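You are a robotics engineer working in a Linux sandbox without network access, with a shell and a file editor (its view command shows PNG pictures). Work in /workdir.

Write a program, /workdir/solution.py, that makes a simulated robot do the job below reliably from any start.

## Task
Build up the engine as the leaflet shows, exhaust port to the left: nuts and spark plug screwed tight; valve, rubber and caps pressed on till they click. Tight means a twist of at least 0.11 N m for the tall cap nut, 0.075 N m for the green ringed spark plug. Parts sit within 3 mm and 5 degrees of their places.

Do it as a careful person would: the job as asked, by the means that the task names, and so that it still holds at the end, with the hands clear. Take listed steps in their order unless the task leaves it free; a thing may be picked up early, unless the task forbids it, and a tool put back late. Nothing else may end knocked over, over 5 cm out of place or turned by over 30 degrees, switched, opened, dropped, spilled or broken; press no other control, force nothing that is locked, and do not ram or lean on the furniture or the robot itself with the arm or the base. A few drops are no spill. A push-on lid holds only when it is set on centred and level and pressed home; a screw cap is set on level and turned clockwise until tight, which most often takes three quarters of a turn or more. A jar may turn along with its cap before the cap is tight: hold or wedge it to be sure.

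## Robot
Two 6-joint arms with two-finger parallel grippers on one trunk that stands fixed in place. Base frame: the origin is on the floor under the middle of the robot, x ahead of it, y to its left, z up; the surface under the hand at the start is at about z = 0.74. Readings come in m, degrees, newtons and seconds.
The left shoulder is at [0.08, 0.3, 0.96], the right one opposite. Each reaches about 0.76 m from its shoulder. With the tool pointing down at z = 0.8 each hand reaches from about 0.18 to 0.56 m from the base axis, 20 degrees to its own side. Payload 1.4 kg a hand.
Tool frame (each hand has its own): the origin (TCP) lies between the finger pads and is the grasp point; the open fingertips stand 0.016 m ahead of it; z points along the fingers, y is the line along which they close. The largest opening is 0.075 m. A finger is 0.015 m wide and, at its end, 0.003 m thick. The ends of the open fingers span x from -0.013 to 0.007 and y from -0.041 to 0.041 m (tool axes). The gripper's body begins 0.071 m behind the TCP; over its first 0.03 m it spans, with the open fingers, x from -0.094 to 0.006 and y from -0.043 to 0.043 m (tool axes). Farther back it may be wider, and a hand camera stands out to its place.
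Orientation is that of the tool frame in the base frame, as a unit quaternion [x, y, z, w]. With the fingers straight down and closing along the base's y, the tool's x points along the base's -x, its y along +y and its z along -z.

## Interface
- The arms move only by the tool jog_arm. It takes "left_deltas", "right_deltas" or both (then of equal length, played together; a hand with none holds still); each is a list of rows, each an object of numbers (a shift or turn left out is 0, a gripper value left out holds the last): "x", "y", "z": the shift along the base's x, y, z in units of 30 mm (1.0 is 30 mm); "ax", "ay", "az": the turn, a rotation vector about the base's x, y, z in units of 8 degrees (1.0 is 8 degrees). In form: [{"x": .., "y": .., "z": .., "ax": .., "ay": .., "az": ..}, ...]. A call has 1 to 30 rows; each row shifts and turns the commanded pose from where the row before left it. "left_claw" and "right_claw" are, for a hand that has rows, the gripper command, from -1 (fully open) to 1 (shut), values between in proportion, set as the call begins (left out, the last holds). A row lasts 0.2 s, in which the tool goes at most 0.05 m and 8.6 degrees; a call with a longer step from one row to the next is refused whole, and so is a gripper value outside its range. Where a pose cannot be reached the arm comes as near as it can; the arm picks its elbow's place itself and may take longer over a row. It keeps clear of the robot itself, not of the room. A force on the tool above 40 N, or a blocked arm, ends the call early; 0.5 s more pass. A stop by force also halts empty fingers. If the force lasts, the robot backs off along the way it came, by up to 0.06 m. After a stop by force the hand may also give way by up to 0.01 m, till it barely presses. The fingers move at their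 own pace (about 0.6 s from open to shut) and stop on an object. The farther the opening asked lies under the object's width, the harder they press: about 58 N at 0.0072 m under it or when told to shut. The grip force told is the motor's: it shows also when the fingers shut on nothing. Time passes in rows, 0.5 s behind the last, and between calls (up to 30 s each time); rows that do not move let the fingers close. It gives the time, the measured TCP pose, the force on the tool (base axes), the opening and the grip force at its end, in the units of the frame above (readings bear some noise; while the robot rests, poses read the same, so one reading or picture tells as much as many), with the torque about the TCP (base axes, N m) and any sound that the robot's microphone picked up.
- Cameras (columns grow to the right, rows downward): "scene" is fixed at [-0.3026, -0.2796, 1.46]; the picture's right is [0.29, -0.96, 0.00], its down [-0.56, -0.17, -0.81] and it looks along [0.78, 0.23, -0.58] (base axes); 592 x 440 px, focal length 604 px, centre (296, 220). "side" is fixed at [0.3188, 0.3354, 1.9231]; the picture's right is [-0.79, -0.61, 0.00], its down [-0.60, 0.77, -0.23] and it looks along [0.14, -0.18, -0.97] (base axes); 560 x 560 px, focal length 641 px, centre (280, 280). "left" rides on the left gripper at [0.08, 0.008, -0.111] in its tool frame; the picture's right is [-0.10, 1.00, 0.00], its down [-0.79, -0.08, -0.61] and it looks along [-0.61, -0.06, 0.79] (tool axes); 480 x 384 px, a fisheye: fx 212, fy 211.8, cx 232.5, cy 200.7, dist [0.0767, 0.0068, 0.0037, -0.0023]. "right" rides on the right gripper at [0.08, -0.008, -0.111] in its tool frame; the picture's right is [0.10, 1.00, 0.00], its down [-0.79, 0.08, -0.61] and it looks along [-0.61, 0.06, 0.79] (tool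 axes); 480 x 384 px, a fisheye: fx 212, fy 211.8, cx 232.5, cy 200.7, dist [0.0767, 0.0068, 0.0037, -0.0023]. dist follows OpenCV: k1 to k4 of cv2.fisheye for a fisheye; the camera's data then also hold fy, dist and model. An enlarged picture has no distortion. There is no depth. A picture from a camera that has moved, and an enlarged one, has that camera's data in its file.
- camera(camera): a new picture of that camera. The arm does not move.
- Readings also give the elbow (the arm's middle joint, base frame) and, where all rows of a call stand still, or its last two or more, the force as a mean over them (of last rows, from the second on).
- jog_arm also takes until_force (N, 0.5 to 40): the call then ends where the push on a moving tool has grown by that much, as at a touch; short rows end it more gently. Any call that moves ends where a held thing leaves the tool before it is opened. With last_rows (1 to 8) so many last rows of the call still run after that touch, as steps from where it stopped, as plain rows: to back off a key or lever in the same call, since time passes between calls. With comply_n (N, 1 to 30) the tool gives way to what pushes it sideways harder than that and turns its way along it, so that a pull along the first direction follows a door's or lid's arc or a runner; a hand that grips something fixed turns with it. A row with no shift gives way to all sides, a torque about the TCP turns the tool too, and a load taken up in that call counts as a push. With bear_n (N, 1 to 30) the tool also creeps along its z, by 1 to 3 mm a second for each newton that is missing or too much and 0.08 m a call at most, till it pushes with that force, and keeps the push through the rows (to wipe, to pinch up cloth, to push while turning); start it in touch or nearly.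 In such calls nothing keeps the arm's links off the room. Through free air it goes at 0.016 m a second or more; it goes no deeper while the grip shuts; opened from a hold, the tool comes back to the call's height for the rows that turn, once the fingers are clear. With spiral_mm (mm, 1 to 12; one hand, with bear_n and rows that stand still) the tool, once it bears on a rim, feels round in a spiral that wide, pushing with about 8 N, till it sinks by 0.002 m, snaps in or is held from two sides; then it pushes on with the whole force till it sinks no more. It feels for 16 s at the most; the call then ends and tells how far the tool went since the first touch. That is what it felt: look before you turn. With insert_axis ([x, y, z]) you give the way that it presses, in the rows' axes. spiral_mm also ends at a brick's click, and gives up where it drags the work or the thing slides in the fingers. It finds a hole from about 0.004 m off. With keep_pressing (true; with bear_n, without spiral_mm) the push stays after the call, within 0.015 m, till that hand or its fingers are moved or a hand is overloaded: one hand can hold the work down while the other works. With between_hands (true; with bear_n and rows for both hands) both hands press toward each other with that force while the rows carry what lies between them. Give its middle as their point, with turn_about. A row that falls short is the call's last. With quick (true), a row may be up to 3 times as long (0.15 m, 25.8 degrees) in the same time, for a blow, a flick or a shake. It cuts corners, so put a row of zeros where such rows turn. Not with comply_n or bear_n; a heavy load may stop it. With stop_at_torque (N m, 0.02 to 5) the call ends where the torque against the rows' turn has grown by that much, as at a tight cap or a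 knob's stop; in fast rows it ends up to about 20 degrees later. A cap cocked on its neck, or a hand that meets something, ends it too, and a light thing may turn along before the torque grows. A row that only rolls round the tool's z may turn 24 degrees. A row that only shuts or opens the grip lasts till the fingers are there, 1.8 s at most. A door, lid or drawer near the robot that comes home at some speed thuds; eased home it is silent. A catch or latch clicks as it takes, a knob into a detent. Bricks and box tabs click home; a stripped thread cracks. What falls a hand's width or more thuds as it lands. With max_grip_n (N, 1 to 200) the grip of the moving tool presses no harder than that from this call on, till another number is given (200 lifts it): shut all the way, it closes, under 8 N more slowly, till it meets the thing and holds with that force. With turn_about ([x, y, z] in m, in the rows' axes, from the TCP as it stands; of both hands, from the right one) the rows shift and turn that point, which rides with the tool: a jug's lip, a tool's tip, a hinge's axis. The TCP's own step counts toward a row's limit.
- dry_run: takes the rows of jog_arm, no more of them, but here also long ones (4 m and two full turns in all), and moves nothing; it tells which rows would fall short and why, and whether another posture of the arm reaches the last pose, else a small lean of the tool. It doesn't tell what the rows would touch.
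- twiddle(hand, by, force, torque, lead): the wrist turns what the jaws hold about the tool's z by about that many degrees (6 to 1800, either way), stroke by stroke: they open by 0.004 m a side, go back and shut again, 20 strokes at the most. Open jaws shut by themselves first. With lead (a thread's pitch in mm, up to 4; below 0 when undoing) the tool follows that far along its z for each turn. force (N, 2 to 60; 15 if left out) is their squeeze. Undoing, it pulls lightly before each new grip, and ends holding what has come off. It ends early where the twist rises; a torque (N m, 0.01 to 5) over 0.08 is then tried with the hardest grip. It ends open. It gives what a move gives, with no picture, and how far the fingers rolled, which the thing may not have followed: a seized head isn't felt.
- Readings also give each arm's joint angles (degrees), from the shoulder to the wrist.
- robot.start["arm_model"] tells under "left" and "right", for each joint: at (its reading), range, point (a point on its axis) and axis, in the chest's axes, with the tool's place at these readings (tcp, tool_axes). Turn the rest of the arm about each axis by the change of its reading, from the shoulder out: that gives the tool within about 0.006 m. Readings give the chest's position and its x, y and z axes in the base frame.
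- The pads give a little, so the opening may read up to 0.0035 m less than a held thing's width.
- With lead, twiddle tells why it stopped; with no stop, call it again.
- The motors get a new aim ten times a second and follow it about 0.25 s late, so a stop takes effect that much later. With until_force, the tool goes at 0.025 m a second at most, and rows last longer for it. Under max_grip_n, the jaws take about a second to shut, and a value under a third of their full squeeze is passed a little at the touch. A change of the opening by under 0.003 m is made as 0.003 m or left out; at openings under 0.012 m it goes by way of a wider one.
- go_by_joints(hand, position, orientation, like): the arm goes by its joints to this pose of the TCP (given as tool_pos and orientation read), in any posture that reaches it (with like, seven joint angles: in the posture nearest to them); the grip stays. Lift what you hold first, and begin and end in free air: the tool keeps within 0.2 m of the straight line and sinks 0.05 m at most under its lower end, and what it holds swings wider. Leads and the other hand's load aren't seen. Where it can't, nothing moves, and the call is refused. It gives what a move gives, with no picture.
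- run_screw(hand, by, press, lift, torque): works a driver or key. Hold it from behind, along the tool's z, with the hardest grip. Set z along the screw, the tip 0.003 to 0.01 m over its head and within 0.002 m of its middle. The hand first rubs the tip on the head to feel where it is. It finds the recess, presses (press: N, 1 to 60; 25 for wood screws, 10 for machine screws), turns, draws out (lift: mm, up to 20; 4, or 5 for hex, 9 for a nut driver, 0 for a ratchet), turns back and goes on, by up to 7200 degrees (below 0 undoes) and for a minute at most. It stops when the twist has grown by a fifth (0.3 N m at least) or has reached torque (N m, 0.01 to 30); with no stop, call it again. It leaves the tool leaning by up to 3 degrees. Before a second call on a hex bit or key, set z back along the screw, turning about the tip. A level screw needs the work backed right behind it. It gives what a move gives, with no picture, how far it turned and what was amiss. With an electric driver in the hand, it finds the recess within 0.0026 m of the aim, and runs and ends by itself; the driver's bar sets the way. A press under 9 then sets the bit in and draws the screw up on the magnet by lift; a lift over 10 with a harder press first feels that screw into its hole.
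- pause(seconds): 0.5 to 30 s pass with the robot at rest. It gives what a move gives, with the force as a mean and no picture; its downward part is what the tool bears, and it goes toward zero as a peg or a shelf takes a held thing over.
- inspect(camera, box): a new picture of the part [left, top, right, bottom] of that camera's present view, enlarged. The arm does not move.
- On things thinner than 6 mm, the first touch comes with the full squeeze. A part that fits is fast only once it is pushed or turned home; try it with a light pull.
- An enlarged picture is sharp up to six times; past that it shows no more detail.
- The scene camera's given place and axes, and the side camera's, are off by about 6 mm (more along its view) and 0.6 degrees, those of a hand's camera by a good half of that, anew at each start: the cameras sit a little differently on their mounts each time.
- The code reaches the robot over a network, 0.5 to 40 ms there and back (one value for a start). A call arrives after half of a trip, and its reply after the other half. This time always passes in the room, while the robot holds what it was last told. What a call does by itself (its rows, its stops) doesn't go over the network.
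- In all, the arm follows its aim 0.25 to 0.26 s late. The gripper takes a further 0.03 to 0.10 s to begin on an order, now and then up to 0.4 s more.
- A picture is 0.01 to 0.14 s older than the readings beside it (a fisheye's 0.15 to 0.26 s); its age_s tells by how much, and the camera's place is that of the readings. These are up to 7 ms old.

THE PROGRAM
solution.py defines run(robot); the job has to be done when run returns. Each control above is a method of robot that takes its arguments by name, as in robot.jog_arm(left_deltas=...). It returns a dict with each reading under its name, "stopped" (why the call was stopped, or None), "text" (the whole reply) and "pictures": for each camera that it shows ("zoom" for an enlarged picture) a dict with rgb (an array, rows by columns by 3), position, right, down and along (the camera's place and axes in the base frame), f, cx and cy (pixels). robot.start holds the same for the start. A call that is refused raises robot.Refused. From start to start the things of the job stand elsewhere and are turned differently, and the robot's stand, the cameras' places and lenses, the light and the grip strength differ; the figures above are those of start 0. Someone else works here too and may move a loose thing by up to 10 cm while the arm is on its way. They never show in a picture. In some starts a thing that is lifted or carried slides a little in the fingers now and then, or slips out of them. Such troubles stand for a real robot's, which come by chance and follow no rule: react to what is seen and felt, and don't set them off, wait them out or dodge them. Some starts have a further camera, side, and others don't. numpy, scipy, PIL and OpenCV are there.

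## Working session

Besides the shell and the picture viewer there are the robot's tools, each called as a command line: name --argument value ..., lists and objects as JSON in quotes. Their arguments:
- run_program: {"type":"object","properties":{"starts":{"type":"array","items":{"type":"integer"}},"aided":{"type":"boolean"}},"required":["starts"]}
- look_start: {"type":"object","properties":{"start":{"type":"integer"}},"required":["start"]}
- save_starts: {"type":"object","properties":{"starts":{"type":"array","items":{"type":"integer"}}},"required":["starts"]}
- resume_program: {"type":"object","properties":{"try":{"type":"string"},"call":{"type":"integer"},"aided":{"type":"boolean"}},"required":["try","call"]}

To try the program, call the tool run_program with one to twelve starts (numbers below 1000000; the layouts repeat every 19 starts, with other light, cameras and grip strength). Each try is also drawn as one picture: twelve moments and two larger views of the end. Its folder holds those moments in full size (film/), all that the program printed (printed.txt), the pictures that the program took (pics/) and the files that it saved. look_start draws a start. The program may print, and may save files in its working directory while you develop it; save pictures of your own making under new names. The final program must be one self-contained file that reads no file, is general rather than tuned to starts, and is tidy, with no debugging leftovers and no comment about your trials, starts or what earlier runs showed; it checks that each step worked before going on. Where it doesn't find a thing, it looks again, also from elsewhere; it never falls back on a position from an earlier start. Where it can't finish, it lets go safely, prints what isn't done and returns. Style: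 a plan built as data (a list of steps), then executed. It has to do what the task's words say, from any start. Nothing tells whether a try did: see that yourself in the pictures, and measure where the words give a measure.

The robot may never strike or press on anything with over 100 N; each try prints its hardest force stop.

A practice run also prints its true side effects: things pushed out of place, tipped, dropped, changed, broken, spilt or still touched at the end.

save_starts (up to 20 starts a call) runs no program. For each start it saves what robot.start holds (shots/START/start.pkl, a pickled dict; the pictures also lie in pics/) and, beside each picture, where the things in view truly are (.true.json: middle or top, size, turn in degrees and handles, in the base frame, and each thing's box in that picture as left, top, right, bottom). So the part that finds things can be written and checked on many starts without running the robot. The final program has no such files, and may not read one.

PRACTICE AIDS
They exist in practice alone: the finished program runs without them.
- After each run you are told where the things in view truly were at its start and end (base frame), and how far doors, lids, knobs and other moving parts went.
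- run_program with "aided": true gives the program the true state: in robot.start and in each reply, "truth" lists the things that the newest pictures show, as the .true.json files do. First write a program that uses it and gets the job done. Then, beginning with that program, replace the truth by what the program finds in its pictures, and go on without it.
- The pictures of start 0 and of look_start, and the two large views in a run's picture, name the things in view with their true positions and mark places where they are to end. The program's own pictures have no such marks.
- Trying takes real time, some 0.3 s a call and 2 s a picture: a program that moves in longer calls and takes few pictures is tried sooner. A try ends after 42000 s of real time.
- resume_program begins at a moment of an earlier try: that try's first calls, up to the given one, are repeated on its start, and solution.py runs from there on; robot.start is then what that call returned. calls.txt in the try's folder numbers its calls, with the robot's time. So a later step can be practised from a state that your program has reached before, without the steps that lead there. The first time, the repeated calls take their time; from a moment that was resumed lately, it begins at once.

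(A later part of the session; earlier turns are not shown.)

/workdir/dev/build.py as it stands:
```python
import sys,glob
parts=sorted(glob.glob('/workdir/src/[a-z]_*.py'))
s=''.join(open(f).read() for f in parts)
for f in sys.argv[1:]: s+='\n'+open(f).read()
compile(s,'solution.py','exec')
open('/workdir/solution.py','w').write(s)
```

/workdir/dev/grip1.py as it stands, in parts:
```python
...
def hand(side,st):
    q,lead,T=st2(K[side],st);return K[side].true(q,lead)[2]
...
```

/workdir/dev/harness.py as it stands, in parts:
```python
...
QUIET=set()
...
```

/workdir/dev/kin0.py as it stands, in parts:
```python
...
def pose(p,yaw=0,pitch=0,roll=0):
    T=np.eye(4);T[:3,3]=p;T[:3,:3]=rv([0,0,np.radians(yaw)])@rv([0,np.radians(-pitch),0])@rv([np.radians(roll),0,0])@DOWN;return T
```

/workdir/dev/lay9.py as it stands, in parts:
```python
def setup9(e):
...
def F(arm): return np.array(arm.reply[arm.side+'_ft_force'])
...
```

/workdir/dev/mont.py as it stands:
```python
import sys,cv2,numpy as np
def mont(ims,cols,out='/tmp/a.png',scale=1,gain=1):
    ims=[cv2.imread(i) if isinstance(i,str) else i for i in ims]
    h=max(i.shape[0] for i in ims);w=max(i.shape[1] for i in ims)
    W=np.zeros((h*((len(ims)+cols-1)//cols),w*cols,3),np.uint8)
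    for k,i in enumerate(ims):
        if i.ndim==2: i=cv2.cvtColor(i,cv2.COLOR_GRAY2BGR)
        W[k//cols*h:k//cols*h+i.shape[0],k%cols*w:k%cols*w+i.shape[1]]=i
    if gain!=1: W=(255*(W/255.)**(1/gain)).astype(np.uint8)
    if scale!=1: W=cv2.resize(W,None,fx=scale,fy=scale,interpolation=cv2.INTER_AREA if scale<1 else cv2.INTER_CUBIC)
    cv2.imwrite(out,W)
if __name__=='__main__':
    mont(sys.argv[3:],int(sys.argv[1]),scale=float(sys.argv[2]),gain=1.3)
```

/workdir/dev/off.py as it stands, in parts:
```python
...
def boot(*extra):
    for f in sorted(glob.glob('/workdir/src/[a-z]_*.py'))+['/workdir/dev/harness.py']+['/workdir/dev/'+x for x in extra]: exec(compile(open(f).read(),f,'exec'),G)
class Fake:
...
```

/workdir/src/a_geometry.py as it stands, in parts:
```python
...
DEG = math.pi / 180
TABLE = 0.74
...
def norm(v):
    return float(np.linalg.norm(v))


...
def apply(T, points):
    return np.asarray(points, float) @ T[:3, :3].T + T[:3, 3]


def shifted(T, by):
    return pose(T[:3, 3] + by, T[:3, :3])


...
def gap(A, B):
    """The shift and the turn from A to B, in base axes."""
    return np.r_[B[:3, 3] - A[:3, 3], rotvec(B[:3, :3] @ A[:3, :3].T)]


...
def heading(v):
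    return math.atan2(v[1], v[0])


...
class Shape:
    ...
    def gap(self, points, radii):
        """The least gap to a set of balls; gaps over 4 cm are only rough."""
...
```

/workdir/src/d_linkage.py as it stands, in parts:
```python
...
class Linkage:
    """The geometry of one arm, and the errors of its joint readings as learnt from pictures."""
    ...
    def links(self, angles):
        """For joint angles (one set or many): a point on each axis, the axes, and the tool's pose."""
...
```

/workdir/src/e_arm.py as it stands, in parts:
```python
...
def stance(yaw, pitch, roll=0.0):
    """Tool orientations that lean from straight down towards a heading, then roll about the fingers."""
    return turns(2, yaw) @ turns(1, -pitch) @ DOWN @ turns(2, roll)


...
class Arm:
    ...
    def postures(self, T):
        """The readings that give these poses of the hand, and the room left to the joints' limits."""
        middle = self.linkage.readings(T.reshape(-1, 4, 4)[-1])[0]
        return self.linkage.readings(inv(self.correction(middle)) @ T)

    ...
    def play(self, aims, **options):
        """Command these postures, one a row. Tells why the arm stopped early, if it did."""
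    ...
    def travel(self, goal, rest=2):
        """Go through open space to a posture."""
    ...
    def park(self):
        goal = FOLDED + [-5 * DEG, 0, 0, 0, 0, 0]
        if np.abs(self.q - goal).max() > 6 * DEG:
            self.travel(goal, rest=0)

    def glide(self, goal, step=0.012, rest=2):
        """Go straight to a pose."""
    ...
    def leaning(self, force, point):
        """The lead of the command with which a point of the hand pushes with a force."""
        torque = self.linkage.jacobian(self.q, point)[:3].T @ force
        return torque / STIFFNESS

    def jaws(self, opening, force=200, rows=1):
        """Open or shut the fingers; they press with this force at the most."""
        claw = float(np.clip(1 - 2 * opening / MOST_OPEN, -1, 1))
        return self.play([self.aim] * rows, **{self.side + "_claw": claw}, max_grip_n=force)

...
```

resume_program --try "032_start9" --call 253

```text
start 9: the program ran to its end; ended at 494 s after 321 calls; force stops 0; side effects: engine barrel is still touched; picture: runs/033_start9/film.png
truly, at the start (base frame, m): base gasket middle [0.32, 0.125, 0.755], turned -105.0 degrees; copper head gasket middle [0.351, 0.241, 0.755], turned -105.0 degrees; finned barrel middle [0.511, 0.103, 0.777], turned 93.0 degrees; cylinder head middle [0.511, 0.3, 0.756], turned -16.0 degrees; hollow dowel middle [0.662, 0.052, 0.748], turned -68.0 degrees; hollow dowel middle [0.408, -0.37, 0.748], turned -119.0 degrees; thick washer middle [0.308, -0.025, 0.756], turned -90.0 degrees; thick washer middle [0.308, -0.075, 0.756], turned -90.0 degrees; thick washer middle [0.308, -0.125, 0.756], turned -90.0 degrees; thick washer middle [0.308, -0.175, 0.756], turned -90.0 degrees; tall cap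 nut middle [0.392, -0.057, 0.752], turned 65.0 degrees; tall cap nut middle [0.405, -0.104, 0.747], turned -170.0 degrees; tall cap nut middle [0.35, -0.125, 0.761], turned -90.0 degrees; tall cap nut middle [0.293, -0.274, 0.747], turned -171.0 degrees; green ringed spark plug middle [0.586, -0.253, 0.75], turned -114.0 degrees; plug cap middle [0.474, -0.322, 0.75], turned -133.0 degrees
truly, at the end (base frame, m): base gasket middle [0.489, -0.089, 0.844], turned -89.0 degrees; copper head gasket middle [0.351, 0.241, 0.755], turned -105.0 degrees; finned barrel middle [0.478, -0.061, 0.954], turned -88.0 degrees; cylinder head middle [0.511, 0.3, 0.756], turned -16.0 degrees; hollow dowel middle [0.461, -0.061, 0.835], turned -118.0 degrees; hollow dowel middle [0.519, -0.119, 0.835], turned -45.0 degrees; thick washer middle [0.308, -0.025, 0.756], turned -90.0 degrees; thick washer middle [0.308, -0.075, 0.756], turned -90.0 degrees; thick washer middle [0.308, -0.125, 0.756], turned -90.0 degrees; thick washer middle [0.308, -0.175, 0.756], turned -90.0 degrees; tall cap nut middle [0.392, -0.057, 0.752], turned 65.0 degrees; tall cap nut middle [0.405, -0.104, 0.747], turned -170.0 degrees; tall cap nut middle [0.35, -0.125, 0.761], turned -90.0 degrees; tall cap nut middle [0.293, -0.274, 0.747], turned -171.0 degrees; green ringed spark plug middle [0.586, -0.253, 0.75], turned -114.0 degrees; plug cap middle [0.474, -0.322, 0.75], turned -133.0 degrees
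  File "solution.py", line 1912, in insert
    raise Trouble(f"the {part.name} does not go on")
<run_path>.Trouble: the barrel does not go on
```

```bash
cd /workdir/runs; cd $(ls | tail -1); cat log.txt | grep -v '^line up'; grep -c "out of reach" replies.txt; grep heard replies.txt | cut -c1-200; python3 ../../dev/mont.py 4 0.7 $(ls v*.jpg | head -4)
```

```text
resumed /workdir/runs/032_start9/ck_280.4_253.pkl 280.4 [ 0.1  0.   0.1 -0.2 -0.3  0. ]
None [-3.38  2.82 45.52 -0.08  0.71  0.49] [3.7 2.2 2.3]
[-5.16  0.97 47.26 -0.26  0.4   0.55]
t: 288.8 stopped=None
CK call 261 t 289 cpu 1 green
examine barrel 0.91 [ 0.08 -0.89  0.3 ] [ 0.04 -0.19 -0.52]
plan barrel cost 0.47 cpu 0.0 [('right', 'lean 42', 42, [0.0, 0.0, 0.08], 1.0)]
examine barrel 0.90 [-3.28  3.08 -1.42] [-0.11  0.43  0.26]
grip 28.30 51.60
load barrel 0.92 [-1.24 -0.32  0.74] [ 0.42 -1.45  0.25] sd [0.21 0.5  0.36]
CK call 278 t 321 cpu 1 barrel held
watched True
load barrel 0.90 [-0.41  0.73  1.44] [-0.51 -0.64  0.51] sd [0.21 0.49 0.36]
off [ 12.54 -19.74] height 1.41 [-3.01 -2.76 -2.03]
off [ 12.69 -19.86] height 1.60 [-2.99 -2.75 -2.02]
off [ 12.48 -20.11] height 1.64 [-2.94 -2.89 -2.02]
off [ 12.45 -20.3 ] height 1.76 [-2.87 -3.01 -2.06]
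off [ 12.49 -20.34] height 1.91 [-2.86 -3.07 -2.03]
off [ 12.45 -20.44] height 2.17 [-2.72 -3.3  -2.02]
off [ 12.45 -20.44] height 2.22 [-2.72 -3.3  -2.01]
off [ 12.51 -20.45] height 2.55 [-2.52 -3.66 -1.98]
off [ 12.62 -20.52] height 2.08 [-3.02 -2.9  -1.97]
off [ 12.51 -20.53] height 2.22 [-2.86 -3.19 -2.02]
off [ 12.51 -20.58] height 2.26 [-2.87 -3.2  -1.98]
off [ 12.52 -20.44] height 2.38 [-2.75 -3.38 -1.96]
off [ 12.55 -20.47] height 2.59 [-2.61 -3.6  -2.  ]
off [ 12.8  -20.21] height 2.27 [-3.2  -2.68 -1.98]
lowered [-12.55  20.49   2.21   2.91   3.12   2.01]
load barrel 0.91 [ 0.01  0.04 -0.13] [ 0.02 -0.05  0.01] sd [0.21 0.5  0.36]
off [ 12.72 -20.47] height 2.28 [-3.19 -2.63 -2.07]
off [ 12.57 -20.48] height 2.05 [-3.   -2.94 -2.08]
off [ 12.48 -20.65] height 2.16 [-2.93 -3.03 -2.06]
off [ 12.52 -20.66] height 2.23 [-2.9  -3.08 -2.04]
off [ 12.53 -20.53] height 2.39 [-2.76 -3.32 -2.06]
off [ 12.53 -20.44] height 2.53 [-2.63 -3.56 -2.05]
off [ 12.59 -20.54] height 2.72 [-2.51 -3.72 -2.03]
off [ 12.72 -20.44] height 2.21 [-3.12 -2.79 -2.02]
off [ 12.7 -20.5] height 2.19 [-3.1  -2.8  -2.01]
off [ 12.59 -20.55] height 2.27 [-2.89 -3.15 -2.  ]
off [ 12.54 -20.5 ] height 2.38 [-2.77 -3.33 -2.04]
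off [ 12.59 -20.55] height 2.48 [-2.74 -3.38 -2.02]
off [ 12.62 -20.46] height 2.67 [-2.56 -3.65 -2.03]
off [ 12.76 -20.28] height 2.14 [-3.19 -2.72 -2.06]
lowered [-12.54  20.42   2.04   3.04   2.96   2.09]
load barrel 0.90 [-0.04  0.01  0.13] [0.   0.01 0.  ] sd [0.21 0.5  0.36]
off [ 12.61 -20.32] height 2.13 [-3.16 -2.42 -2.13]
off [ 12.58 -20.46] height 2.02 [-2.98 -2.66 -2.09]
off [ 12.54 -20.68] height 2.17 [-2.81 -2.94 -2.09]
off [ 12.58 -20.68] height 2.29 [-2.72 -3.06 -2.1 ]
off [ 12.6  -20.64] height 2.43 [-2.65 -3.2  -2.11]
off [ 12.6  -20.63] height 2.61 [-2.52 -3.44 -2.11]
off [ 12.63 -20.62] height 2.63 [-2.5  -3.45 -2.08]
off [ 12.62 -20.62] height 2.77 [-2.38 -3.64 -2.05]
off [ 12.82 -20.47] height 2.21 [-3.04 -2.69 -2.06]
off [ 12.78 -20.52] height 2.20 [-2.91 -2.9  -2.03]
off [ 12.75 -20.51] height 2.31 [-2.82 -3.08 -2.05]
off [ 12.68 -20.59] height 2.48 [-2.71 -3.25 -2.01]
off [ 12.63 -20.65] height 2.56 [-2.64 -3.37 -2.03]
off [ 12.6 -20.6] height 2.60 [-2.57 -3.48 -2.04]
lowered [-12.45  20.76   2.76   2.42   3.69   2.  ]
load barrel 0.92 [ 0.05  0.02 -0.05] [-0.02  0.   -0.03] sd [0.21 0.5  0.36]
off [ 12.58 -20.7 ] height 2.26 [-3.12 -2.59 -2.  ]
off [ 12.55 -20.68] height 2.13 [-2.9  -2.91 -2.08]
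off [ 12.61 -20.59] height 2.44 [-2.62 -3.31 -2.1 ]
off [ 12.6  -20.56] height 2.43 [-2.61 -3.33 -2.1 ]
off [ 12.6  -20.43] height 2.71 [-2.38 -3.69 -2.12]
off [ 13.07 -20.05] height 2.08 [-2.93 -2.89 -2.12]
off [ 12.93 -20.11] height 2.47 [-2.62 -3.38 -2.05]
off [ 12.78 -20.26] height 2.62 [-2.51 -3.56 -2.03]
off [ 12.78 -20.4 ] height 2.20 [-2.93 -2.97 -2.06]
off [ 12.65 -20.33] height 2.30 [-2.8  -3.19 -2.05]
off [ 12.63 -20.36] height 2.34 [-2.77 -3.26 -2.06]
off [ 12.59 -20.38] height 2.61 [-2.58 -3.57 -1.97]
off [ 12.69 -20.31] height 2.07 [-3.02 -2.92 -2.  ]
off [ 12.56 -20.35] height 2.17 [-2.92 -3.09 -2.02]
lowered [-12.42  20.6    2.32   2.83   3.2    1.99]
load barrel 0.91 [0.01 0.03 0.03] [-0.03  0.02  0.01] sd [0.21 0.5  0.36]
off [ 12.47 -20.45] height 2.31 [-3.34 -2.23 -2.03]
off [ 12.48 -20.49] height 1.93 [-3.03 -2.65 -2.1 ]
off [ 12.52 -20.55] height 1.98 [-2.92 -2.8  -2.12]
off [ 12.49 -20.52] height 2.01 [-2.86 -2.83 -2.11]
off [ 12.52 -20.46] height 2.29 [-2.63 -3.17 -2.1 ]
off [ 12.53 -20.37] height 2.41 [-2.49 -3.39 -2.1 ]
off [ 12.52 -20.39] height 2.46 [-2.45 -3.42 -2.1 ]
off [ 12.56 -20.41] height 2.57 [-2.37 -3.56 -2.07]
off [ 12.91 -20.12] height 1.99 [-2.89 -2.81 -2.1 ]
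off [ 12.82 -20.13] height 2.09 [-2.76 -2.98 -2.06]
off [ 12.82 -20.18] height 2.19 [-2.69 -3.06 -2.01]
off [ 12.74 -20.13] height 2.24 [-2.61 -3.19 -2.01]
off [ 12.55 -20.39] height 2.38 [-2.5  -3.33 -1.99]
off [ 12.51 -20.38] height 2.45 [-2.42 -3.44 -1.99]
lowered [-12.4   20.6    2.69   2.23   3.69   1.99]
load barrel 0.91 [-0.03  0.01  0.17] [-0.04  0.03 -0.01] sd [0.21 0.5  0.36]
off [ 12.43 -20.51] height 2.14 [-3.14 -2.18 -1.99]
off [ 12.44 -20.53] height 1.95 [-2.99 -2.34 -2.05]
off [ 12.45 -20.48] height 1.83 [-2.73 -2.66 -2.05]
off [ 12.49 -20.5 ] height 1.89 [-2.67 -2.72 -2.04]
off [ 12.48 -20.46] height 2.08 [-2.5  -2.95 -2.05]
off [ 12.53 -20.42] height 2.24 [-2.36 -3.14 -2.08]
off [ 12.49 -20.4 ] height 2.36 [-2.27 -3.3  -2.12]
off [ 12.51 -20.39] height 2.56 [-2.13 -3.54 -2.06]
off [ 12.98 -19.98] height 1.87 [-2.84 -2.56 -2.11]
off [ 12.97 -19.86] height 1.78 [-2.78 -2.64 -2.08]
off [ 12.85 -20.05] height 2.03 [-2.59 -2.91 -2.08]
off [ 12.62 -20.37] height 2.46 [-2.3  -3.36 -2.  ]
off [ 12.57 -20.35] height 2.64 [-2.12 -3.64 -2.01]
off [ 12.92 -20.13] height 1.97 [-2.78 -2.71 -1.98]
lowered [-12.66  20.24   2.03   2.66   2.93   2.02]
Traceback (most recent call last):
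  File "solution.py", line 1992, in run
    try: script(ROBOT,restore())
         ~~~~~~^^^^^^^^^^^^^^^^^
  File "solution.py", line 2072, in script
    tool=e.insert(arm,lambda:at_(STUD_TOP-83.5-10),7*MM)
  File "solution.py", line 1912, in insert
    raise Trouble(f"the {part.name} does not go on")
<run_path>.Trouble: the barrel does not go on
0
```

View /tmp/a.png

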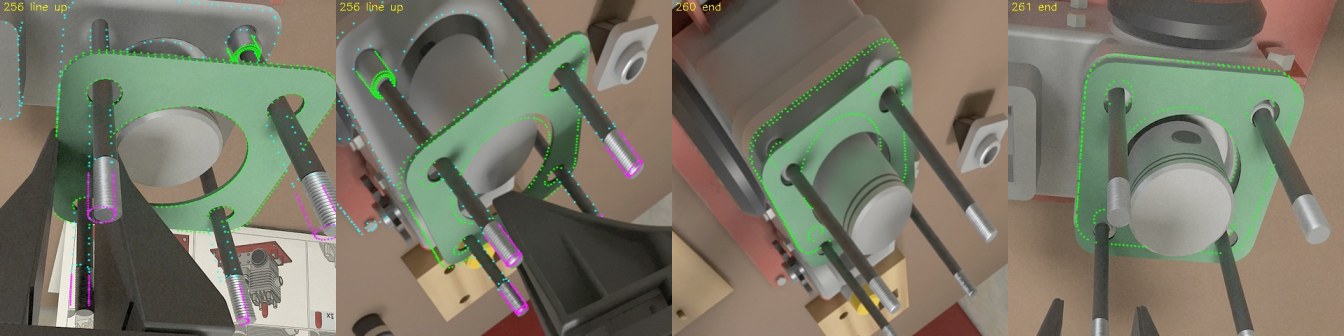

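```bash
cd /workdir/dev; cat > t17.py <<'EOF'
from off import *
boot('lay9.py')
f=open(f'/workdir/runs/{sys.argv[1]}/moves.pkl','rb');R=[]
try:
    while 1: R.append(pickle.load(f))
except EOFError: pass
r=Fake(9);L={s:Linkage(r.start,s) for s in('left','right')}
for r in R[int(sys.argv[2]):int(sys.argv[3])]: print(r[1],r[6],(r[2][-1]/DEG).round(),'err',(r[3]-r[2][-1])/DEG,gap(L[r[1]].links(r[2][-1])[2],L[r[1]].links(r[3])[2])[:3]*1000,r[7][:3])
EOF
python3 t17.py 033_start9 5 12
```

```text
right None [ 46.  54.  62.  22.  80. -12.] err [ 0.73  0.84  0.02  0.03 -0.06  0.13] [-7.28  4.03 -8.92] [-7.6 -7.5  0.2]
right None [ 47.  55.  62.  20.  80. -12.] err [ 0.16  0.28 -0.16  0.25  0.06 -0.  ] [-1.65  0.48 -2.44] [0.2 1.3 2.4]
right None [ 47.  57.  64.  17.  80. -12.] err [ 0.06  0.39 -0.38  0.61 -0.07  0.08] [-1.55 -0.36 -2.92] [-0.7  0.5  3. ]
right barrel [ 47.  54.  61.  22.  81. -11.] err [-0.    2.44  0.19  2.98 -0.12  0.06] [-11.82 -12.1  -32.37] [0.9 0.9 1. ]
right barrel [ 35.  25.  72.  47. 112.  27.] err [ 0.72  0.98  0.31  0.7  -3.16  1.3 ] [ -9.77  12.67 -12.94] [ 0.3  4.2 -1.9]
left None [-21.   1. 122.  13. 135. 107.] err [ 0.63  2.22 -4.12  4.37  2.02  2.46] [ 5.48 -2.89  4.53] [-3.6  2.  -1.5]
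right barrel [ 35.  26.  73.  47. 113.  27.] err [ 0.52  0.04 -0.06  0.55 -3.68  1.15] [-8.72 12.97 -3.1 ] [ 6.1 10.   4.4]
```

```bash
cd /workdir/runs/033_start9; grep -E '^27[0-9] ' replies.txt | grep -v inspect | cut -c1-260; grep -v 'stopped=None' replies.txt | cut -c1-200 | head -3
```

```text
270 jog_arm {'right_deltas': 6} stopped=None | t: 307.0 / right joints allow a turn about the tool's z of: [130.0, -100.0]
271 jog_arm {'right_deltas': 3} stopped=None | t: 308.1 / right joints allow a turn about the tool's z of: [130.0, -100.0]
272 jog_arm {'right_deltas': 4} stopped=None | t: 309.5 / right joints allow a turn about the tool's z of: [130.0, -100.0]
273 jog_arm {'right_deltas': 3} stopped=None | t: 310.6 / right joints allow a turn about the tool's z of: [130.0, -110.0]
274 jog_arm {'right_deltas': 7, 'right_claw': 1.0, 'max_grip_n': 200} stopped=None | t: 312.8 / right joints allow a turn about the tool's z of: [130.0, -110.0]
275 jog_arm {'right_deltas': 9} stopped=stopped in row 9 (right hand): the arm was blocked; the commanded pose is now the measured one | t: 315.6 / right joints allow a turn about the tool's z of: [130.0, -100.0] / stops so far: 1 / stopped in row 9 (right han
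277 go_by_joints {'hand': 'right', 'position': [0.4537, 0.1472, 0.8271], 'orientation': [-0.48086033035810066, 0.8137636359906318, 0.16795121725605186, 0.279918695426753], 'like': [46.9, 56.6, 0.0, 61.1, 25.1, 81.0, -11.3]} stopped=None | t: 316.5 / stops so f
278 jog_arm {'right_deltas': 18} stopped=None | t: 320.8 / right joints allow a turn about the tool's z of: [90.0, -150.0] / stops so far: 1
279 jog_arm {'left_deltas': 21} stopped=None | t: 325.6 / left joints allow a turn about the tool's z of: [0.0, -230.0] / stops so far: 1
275 jog_arm {'right_deltas': 9} stopped=stopped in row 9 (right hand): the arm was blocked; the commanded pose is now the measured one | t: 315.6 / right joints allow a turn about the tool's z of: [13
```

```bash
cd /workdir/dev; cat > exp15.py <<'EOF'
def script(robot,e):
    setup9(e);QUIET.update(['step','settle']);arm=e.arms[0];arm.other.park();arm.jaws(0,20,rows=3)
    for spot,lean in (((.42,.21),10),((.66,.22),45)):
      for rows,ramp in ((10,1),(2,1),(10,8)):
        T=pose((*spot,TABLE+.03),stance(heading(np.r_[spot,0]-arm.linkage.foot),lean*DEG))
        arm.travel(arm.postures(T)[0]);arm.glide(shifted(T,-.018*Z),step=.004);out=[]
        for f in range(2,36,2):
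            goal=arm.q+arm.leaning(-Z*f,apply(arm.hand.T,[0,0,.016]));q0=arm.q
            path=np.vstack([np.linspace(arm.aim,goal,ramp+1)[1:]]+[goal]*(rows-ramp))
            t=arm.play(path);d=gap(arm.linkage.links(q0)[2],arm.linkage.links(goal)[2])
            out.append(f"{f}N {norm(d[:3])*1000:.0f}mm {norm(d[3:])/DEG:.0f}deg F{F(arm)[2]:.0f}")
            if t: out.append(t[:40]+str((goal-q0)/DEG));break
        print(spot,rows,ramp,out[-3:])
        arm.play([arm.q]*2);arm.glide(shifted(arm.hand.T,.03*Z))
EOF
python3 build.py harness.py lay9.py exp15.py
```

```text
(no output)
```

resume_program --try "017_start9" --call 43

```text
start 9: the program ran to its end; ended at 50 s after 0 calls; force stops 0; side effects: none; picture: runs/034_start9/film.png
truly, at the start (base frame, m): base gasket middle [0.32, 0.125, 0.755], turned -105.0 degrees; copper head gasket middle [0.351, 0.241, 0.755], turned -105.0 degrees; finned barrel middle [0.511, 0.103, 0.777], turned 93.0 degrees; cylinder head middle [0.511, 0.3, 0.756], turned -16.0 degrees; hollow dowel middle [0.662, 0.052, 0.748], turned -68.0 degrees; hollow dowel middle [0.408, -0.37, 0.748], turned -119.0 degrees; thick washer middle [0.308, -0.025, 0.756], turned -90.0 degrees; thick washer middle [0.308, -0.075, 0.756], turned -90.0 degrees; thick washer middle [0.308, -0.125, 0.756], turned -90.0 degrees; thick washer middle [0.308, -0.175, 0.756], turned -90.0 degrees; tall cap nut middle [0.392, -0.057, 0.752], turned 65.0 degrees; tall cap nut middle [0.405, -0.104, 0.747], turned -170.0 degrees; tall cap nut middle [0.35, -0.125, 0.761], turned -90.0 degrees; tall cap nut middle [0.293, -0.274, 0.747], turned -171.0 degrees; green ringed spark plug middle [0.586, -0.253, 0.75], turned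 -114.0 degrees; plug cap middle [0.474, -0.322, 0.75], turned -133.0 degrees
truly, at the end (base frame, m): base gasket middle [0.32, 0.125, 0.755], turned -105.0 degrees; copper head gasket middle [0.351, 0.241, 0.755], turned -105.0 degrees; finned barrel middle [0.511, 0.103, 0.777], turned 93.0 degrees; cylinder head middle [0.511, 0.3, 0.756], turned -16.0 degrees; hollow dowel middle [0.662, 0.052, 0.748], turned -68.0 degrees; hollow dowel middle [0.408, -0.37, 0.748], turned -119.0 degrees; thick washer middle [0.308, -0.025, 0.756], turned -90.0 degrees; thick washer middle [0.308, -0.075, 0.756], turned -90.0 degrees; thick washer middle [0.308, -0.125, 0.756], turned -90.0 degrees; thick washer middle [0.308, -0.175, 0.756], turned -90.0 degrees; tall cap nut middle [0.392, -0.057, 0.752], turned 65.0 degrees; tall cap nut middle [0.405, -0.104, 0.747], turned -170.0 degrees; tall cap nut middle [0.35, -0.125, 0.761], turned -90.0 degrees; tall cap nut middle [0.293, -0.274, 0.747], turned -171.0 degrees; green ringed spark plug middle [0.586, -0.253, 0.75], turned -114.0 degrees; plug cap middle [0.474, -0.322, 0.75], turned -133.0 degrees
    q = self.zeros + self.signs * np.radians(told)[JOINTS]
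        ^^^^^^^^^^
AttributeError: 'Linkage' object has no attribute 'zeros'
```

```bash
cd /workdir/runs; cd $(ls | tail -1); cat log.txt | cut -c1-250 | tail -12
```

```text
    try: script(ROBOT,restore())
                      ~~~~~~~^^
  File "solution.py", line 1977, in restore
    for a in state.arms: a.read(r)
                         ~~~~~~^^^
  File "solution.py", line 1031, in read
    before, self.q = self.q, self.linkage.angles(reply[self.side + "_joint angles"], self.told[:3, 3])
                             ~~~~~~~~~~~~~~~~~~~^^^^^^^^^^^^^^^^^^^^^^^^^^^^^^^^^^^^^^^^^^^^^^^^^^^^^^
  File "solution.py", line 822, in angles
    q = self.zeros + self.signs * np.radians(told)[JOINTS]
        ^^^^^^^^^^
AttributeError: 'Linkage' object has no attribute 'zeros'
```

```bash
cd /workdir/dev; sed -i 's/setup9(e);//' exp15.py; python3 build.py harness.py lay9.py exp15.py
```

```text
(no output)
```

resume_program --try "022_start9" --call 79

```text
start 9: the program ran to its end; ended at 272 s after 94 calls; force stops 0; side effects: none; picture: runs/035_start9/film.png
truly, at the start (base frame, m): base gasket middle [0.32, 0.125, 0.755], turned -105.0 degrees; copper head gasket middle [0.351, 0.241, 0.755], turned -105.0 degrees; finned barrel middle [0.511, 0.103, 0.777], turned 93.0 degrees; cylinder head middle [0.511, 0.3, 0.756], turned -16.0 degrees; hollow dowel middle [0.662, 0.052, 0.748], turned -68.0 degrees; hollow dowel middle [0.408, -0.37, 0.748], turned -119.0 degrees; thick washer middle [0.308, -0.025, 0.756], turned -90.0 degrees; thick washer middle [0.308, -0.075, 0.756], turned -90.0 degrees; thick washer middle [0.308, -0.125, 0.756], turned -90.0 degrees; thick washer middle [0.308, -0.175, 0.756], turned -90.0 degrees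; tall cap nut middle [0.392, -0.057, 0.752], turned 65.0 degrees; tall cap nut middle [0.405, -0.104, 0.747], turned -170.0 degrees; tall cap nut middle [0.35, -0.125, 0.761], turned -90.0 degrees; tall cap nut middle [0.293, -0.274, 0.747], turned -171.0 degrees; green ringed spark plug middle [0.586, -0.253, 0.75], turned -114.0 degrees; plug cap middle [0.474, -0.322, 0.75], turned -133.0 degrees
truly, at the end (base frame, m): base gasket middle [0.32, 0.125, 0.755], turned -105.0 degrees; copper head gasket middle [0.351, 0.241, 0.755], turned -105.0 degrees; finned barrel middle [0.511, 0.103, 0.777], turned 93.0 degrees; cylinder head middle [0.511, 0.3, 0.756], turned -16.0 degrees; hollow dowel middle [0.662, 0.052, 0.748], turned -68.0 degrees; hollow dowel middle [0.408, -0.37, 0.748], turned -119.0 degrees; thick washer middle [0.308, -0.025, 0.756], turned -90.0 degrees; thick washer middle [0.308, -0.075, 0.756], turned -90.0 degrees; thick washer middle [0.308, -0.125, 0.756], turned -90.0 degrees; thick washer middle [0.308, -0.175, 0.756], turned -90.0 degrees; tall cap nut middle [0.392, -0.057, 0.752], turned 65.0 degrees; tall cap nut middle [0.405, -0.104, 0.747], turned -170.0 degrees; tall cap nut middle [0.35, -0.125, 0.761], turned -90.0 degrees; tall cap nut middle [0.293, -0.274, 0.747], turned -171.0 degrees; green ringed spark plug middle [0.586, -0.253, 0.75], turned -114.0 degrees; plug cap middle [0.474, -0.322, 0.75], turned -133.0 degrees
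 78mm 12deg F8', '10N 97mm 15deg F2', 'stopped in row 10 (left hand): the arm w[-0.01  4.24  2.59  8.36  0.03 -0.02]']
(0.66, 0.22) 2 1 ['8N 79mm 12deg F7', '10N 97mm 15deg F2', 'stopped in row 2 (left hand): the arm wa[-0.01  4.26  2.6   8.46 -0.03  0.03]']
(0.66, 0.22) 10 8 ['8N 78mm 12deg F7', '10N 96mm 15deg F3', 'stopped in row 10 (left hand): the arm w[-0.01  4.24  2.59  8.33 -0.02  0.02]']
```

```bash
cd /workdir/runs; cd $(ls | tail -1); cat log.txt | cut -c1-250 | tail -12
```

```text
resumed /workdir/runs/022_start9/ck_93.3_79.pkl 93.3 [ 0.2 -0.2 -0.1  0.   0.   0. ]
(0.42, 0.21) 10 1 ['30N 73mm 10deg F29', '32N 76mm 10deg F30', '34N 81mm 10deg F34']
(0.42, 0.21) 2 1 ['30N 72mm 9deg F28', '32N 75mm 10deg F30', '34N 78mm 10deg F33']
(0.42, 0.21) 10 8 ['30N 73mm 10deg F30', '32N 77mm 10deg F31', '34N 80mm 10deg F35']
(0.66, 0.22) 10 1 ['8N 78mm 12deg F8', '10N 97mm 15deg F2', 'stopped in row 10 (left hand): the arm w[-0.01  4.24  2.59  8.36  0.03 -0.02]']
(0.66, 0.22) 2 1 ['8N 79mm 12deg F7', '10N 97mm 15deg F2', 'stopped in row 2 (left hand): the arm wa[-0.01  4.26  2.6   8.46 -0.03  0.03]']
(0.66, 0.22) 10 8 ['8N 78mm 12deg F7', '10N 96mm 15deg F3', 'stopped in row 10 (left hand): the arm w[-0.01  4.24  2.59  8.33 -0.02  0.02]']
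```

```bash
cd /workdir/dev; cat > exp15.py <<'EOF'
def script(robot,e):
    QUIET.update(['step','settle']);arm=e.arms[0];arm.other.park();arm.jaws(0,20,rows=3)
    for spot,lean in (((.62,.22),36),):
      for ramp,hold in ((0,0),(0,4),(8,1)):
        T=pose((*spot,TABLE+.03),stance(heading(np.r_[spot,0]-arm.linkage.foot),lean*DEG))
        arm.travel(arm.postures(T)[0]);arm.glide(shifted(T,-.018*Z),step=.004);out=[]
        for f in range(12,40,4):
            goal=arm.q+arm.leaning(-Z*f,apply(arm.hand.T,[0,0,.016]));q0=arm.q;d=gap(arm.linkage.links(q0)[2],arm.linkage.links(goal)[2])
            n=ramp or int(norm(d[:3])/.048)+1
            path=np.vstack([np.linspace(arm.aim,goal,n+1)[1:]]+[goal]*hold+[np.linspace(goal,q0,n+1)[1:]]);t0=arm.reply['t']
            t=arm.play(path)
            print(ramp,hold,f"{f}N {norm(d[:3])*1000:.0f}mm {norm(d[3:])/DEG:.0f}deg rows {len(path)} dt {arm.reply['t']-t0:.1f}",(arm.q-q0)/DEG,(t or '')[:60])
            if t: break
        arm.play([arm.q]*2);arm.glide(shifted(arm.hand.T,.03*Z))
EOF
python3 build.py harness.py lay9.py exp15.py
```

```text
(no output)
```

resume_program --try "022_start9" --call 79

```text
start 9: the program ran to its end; ended at 171 s after 34 calls; force stops 0; side effects: none; picture: runs/036_start9/film.png
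truly, at the start (base frame, m): base gasket middle [0.32, 0.125, 0.755], turned -105.0 degrees; copper head gasket middle [0.351, 0.241, 0.755], turned -105.0 degrees; finned barrel middle [0.511, 0.103, 0.777], turned 93.0 degrees; cylinder head middle [0.511, 0.3, 0.756], turned -16.0 degrees; hollow dowel middle [0.662, 0.052, 0.748], turned -68.0 degrees; hollow dowel middle [0.408, -0.37, 0.748], turned -119.0 degrees; thick washer middle [0.308, -0.025, 0.756], turned -90.0 degrees; thick washer middle [0.308, -0.075, 0.756], turned -90.0 degrees; thick washer middle [0.308, -0.125, 0.756], turned -90.0 degrees; thick washer middle [0.308, -0.175, 0.756], turned -90.0 degrees; tall cap nut middle [0.392, -0.057, 0.752], turned 65.0 degrees; tall cap nut middle [0.405, -0.104, 0.747], turned -170.0 degrees; tall cap nut middle [0.35, -0.125, 0.761], turned -90.0 degrees; tall cap nut middle [0.293, -0.274, 0.747], turned -171.0 degrees; green ringed spark plug middle [0.586, -0.253, 0.75], turned -114.0 degrees; plug cap middle [0.474, -0.322, 0.75], turned -133.0 degrees
truly, at the end (base frame, m): base gasket middle [0.32, 0.125, 0.755], turned -105.0 degrees; copper head gasket middle [0.351, 0.241, 0.755], turned -105.0 degrees; finned barrel middle [0.511, 0.103, 0.777], turned 93.0 degrees; cylinder head middle [0.511, 0.3, 0.756], turned -16.0 degrees; hollow dowel middle [0.662, 0.052, 0.748], turned -68.0 degrees; hollow dowel middle [0.408, -0.37, 0.748], turned -119.0 degrees; thick washer middle [0.308, -0.025, 0.756], turned -90.0 degrees; thick washer middle [0.308, -0.075, 0.756], turned -90.0 degrees; thick washer middle [0.308, -0.125, 0.756], turned -90.0 degrees; thick washer middle [0.308, -0.175, 0.756], turned -90.0 degrees; tall cap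 nut middle [0.392, -0.057, 0.752], turned 65.0 degrees; tall cap nut middle [0.405, -0.104, 0.747], turned -170.0 degrees; tall cap nut middle [0.35, -0.125, 0.761], turned -90.0 degrees; tall cap nut middle [0.293, -0.274, 0.747], turned -171.0 degrees; green ringed spark plug middle [0.586, -0.253, 0.75], turned -114.0 degrees; plug cap middle [0.474, -0.322, 0.75], turned -133.0 degrees
8 1 24N 184mm 30deg rows 17 dt 4.0 [-0.05 -0.    0.    0.    0.01 -0.  ] 
8 1 28N 212mm 36deg rows 17 dt 3.9 [ 0.01 -0.01  0.04 -0.06 -0.    0.  ] 
8 1 32N 239mm 41deg rows 17 dt 2.4 [ 0.03 -0.05  0.52 -0.2  -0.01  0.  ] stopped in row 10 (left hand): the arm was blocked (hand on
```

```bash
cd /workdir/runs; cd $(ls | tail -1); cat log.txt | cut -c1-250 | tail -22
```

```text
resumed /workdir/runs/022_start9/ck_93.3_79.pkl 93.3 [ 0.2 -0.2 -0.1  0.   0.   0. ]
0 0 12N 96mm 15deg rows 4 dt 1.5 [ 0.06 -0.17  0.1   0.07 -0.19 -0.  ] 
0 0 16N 126mm 20deg rows 6 dt 1.8 [ 0.08 -0.02  0.07 -0.12  0.01 -0.  ] 
0 0 20N 157mm 26deg rows 8 dt 2.2 [ 0.06  0.03  0.   -0.01 -0.02  0.  ] 
0 0 24N 186mm 31deg rows 8 dt 2.1 [ 0.03 -0.    0.    0.    0.02 -0.01] 
0 0 28N 214mm 36deg rows 10 dt 2.6 [-0.    0.01 -0.04  0.06 -0.   -0.  ] 
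0 0 32N 241mm 41deg rows 12 dt 2.0 [-0.05  0.04  0.12  0.03 -0.01  0.  ] stopped in row 8 (left hand): the arm was blocked (hand on s
0 4 12N 96mm 15deg rows 8 dt 2.2 [ 0.14 -0.17  0.09  0.06  0.19  0.  ] 
0 4 16N 126mm 20deg rows 10 dt 2.5 [ 0.06 -0.03  0.04 -0.04  0.01 -0.  ] 
0 4 20N 156mm 25deg rows 12 dt 2.9 [-0.01 -0.01  0.04 -0.06  0.   -0.  ] 
0 4 24N 185mm 31deg rows 12 dt 3.0 [ 0.05 -0.03  0.08 -0.11 -0.01  0.  ] 
0 4 28N 213mm 36deg rows 14 dt 3.5 [ 0.07  0.03 -0.06  0.03  0.01 -0.  ] 
0 4 32N 241mm 41deg rows 16 dt 2.1 [-0.02 -0.12  0.6  -0.49  0.01 -0.  ] stopped in row 8 (left hand): the arm was blocked (hand on s
8 1 12N 95mm 15deg rows 17 dt 3.9 [ 0.07 -0.19  0.03  0.12  0.01 -0.  ] 
8 1 16N 125mm 20deg rows 17 dt 4.0 [ 0.03 -0.02  0.01  0.01 -0.01  0.  ] 
8 1 20N 155mm 25deg rows 17 dt 3.9 [ 0.01 -0.01  0.07 -0.12 -0.    0.  ] 
8 1 24N 184mm 30deg rows 17 dt 4.0 [-0.05 -0.    0.    0.    0.01 -0.  ] 
8 1 28N 212mm 36deg rows 17 dt 3.9 [ 0.01 -0.01  0.04 -0.06 -0.    0.  ] 
8 1 32N 239mm 41deg rows 17 dt 2.4 [ 0.03 -0.05  0.52 -0.2  -0.01  0.  ] stopped in row 10 (left hand): the arm was blocked (hand on 
```

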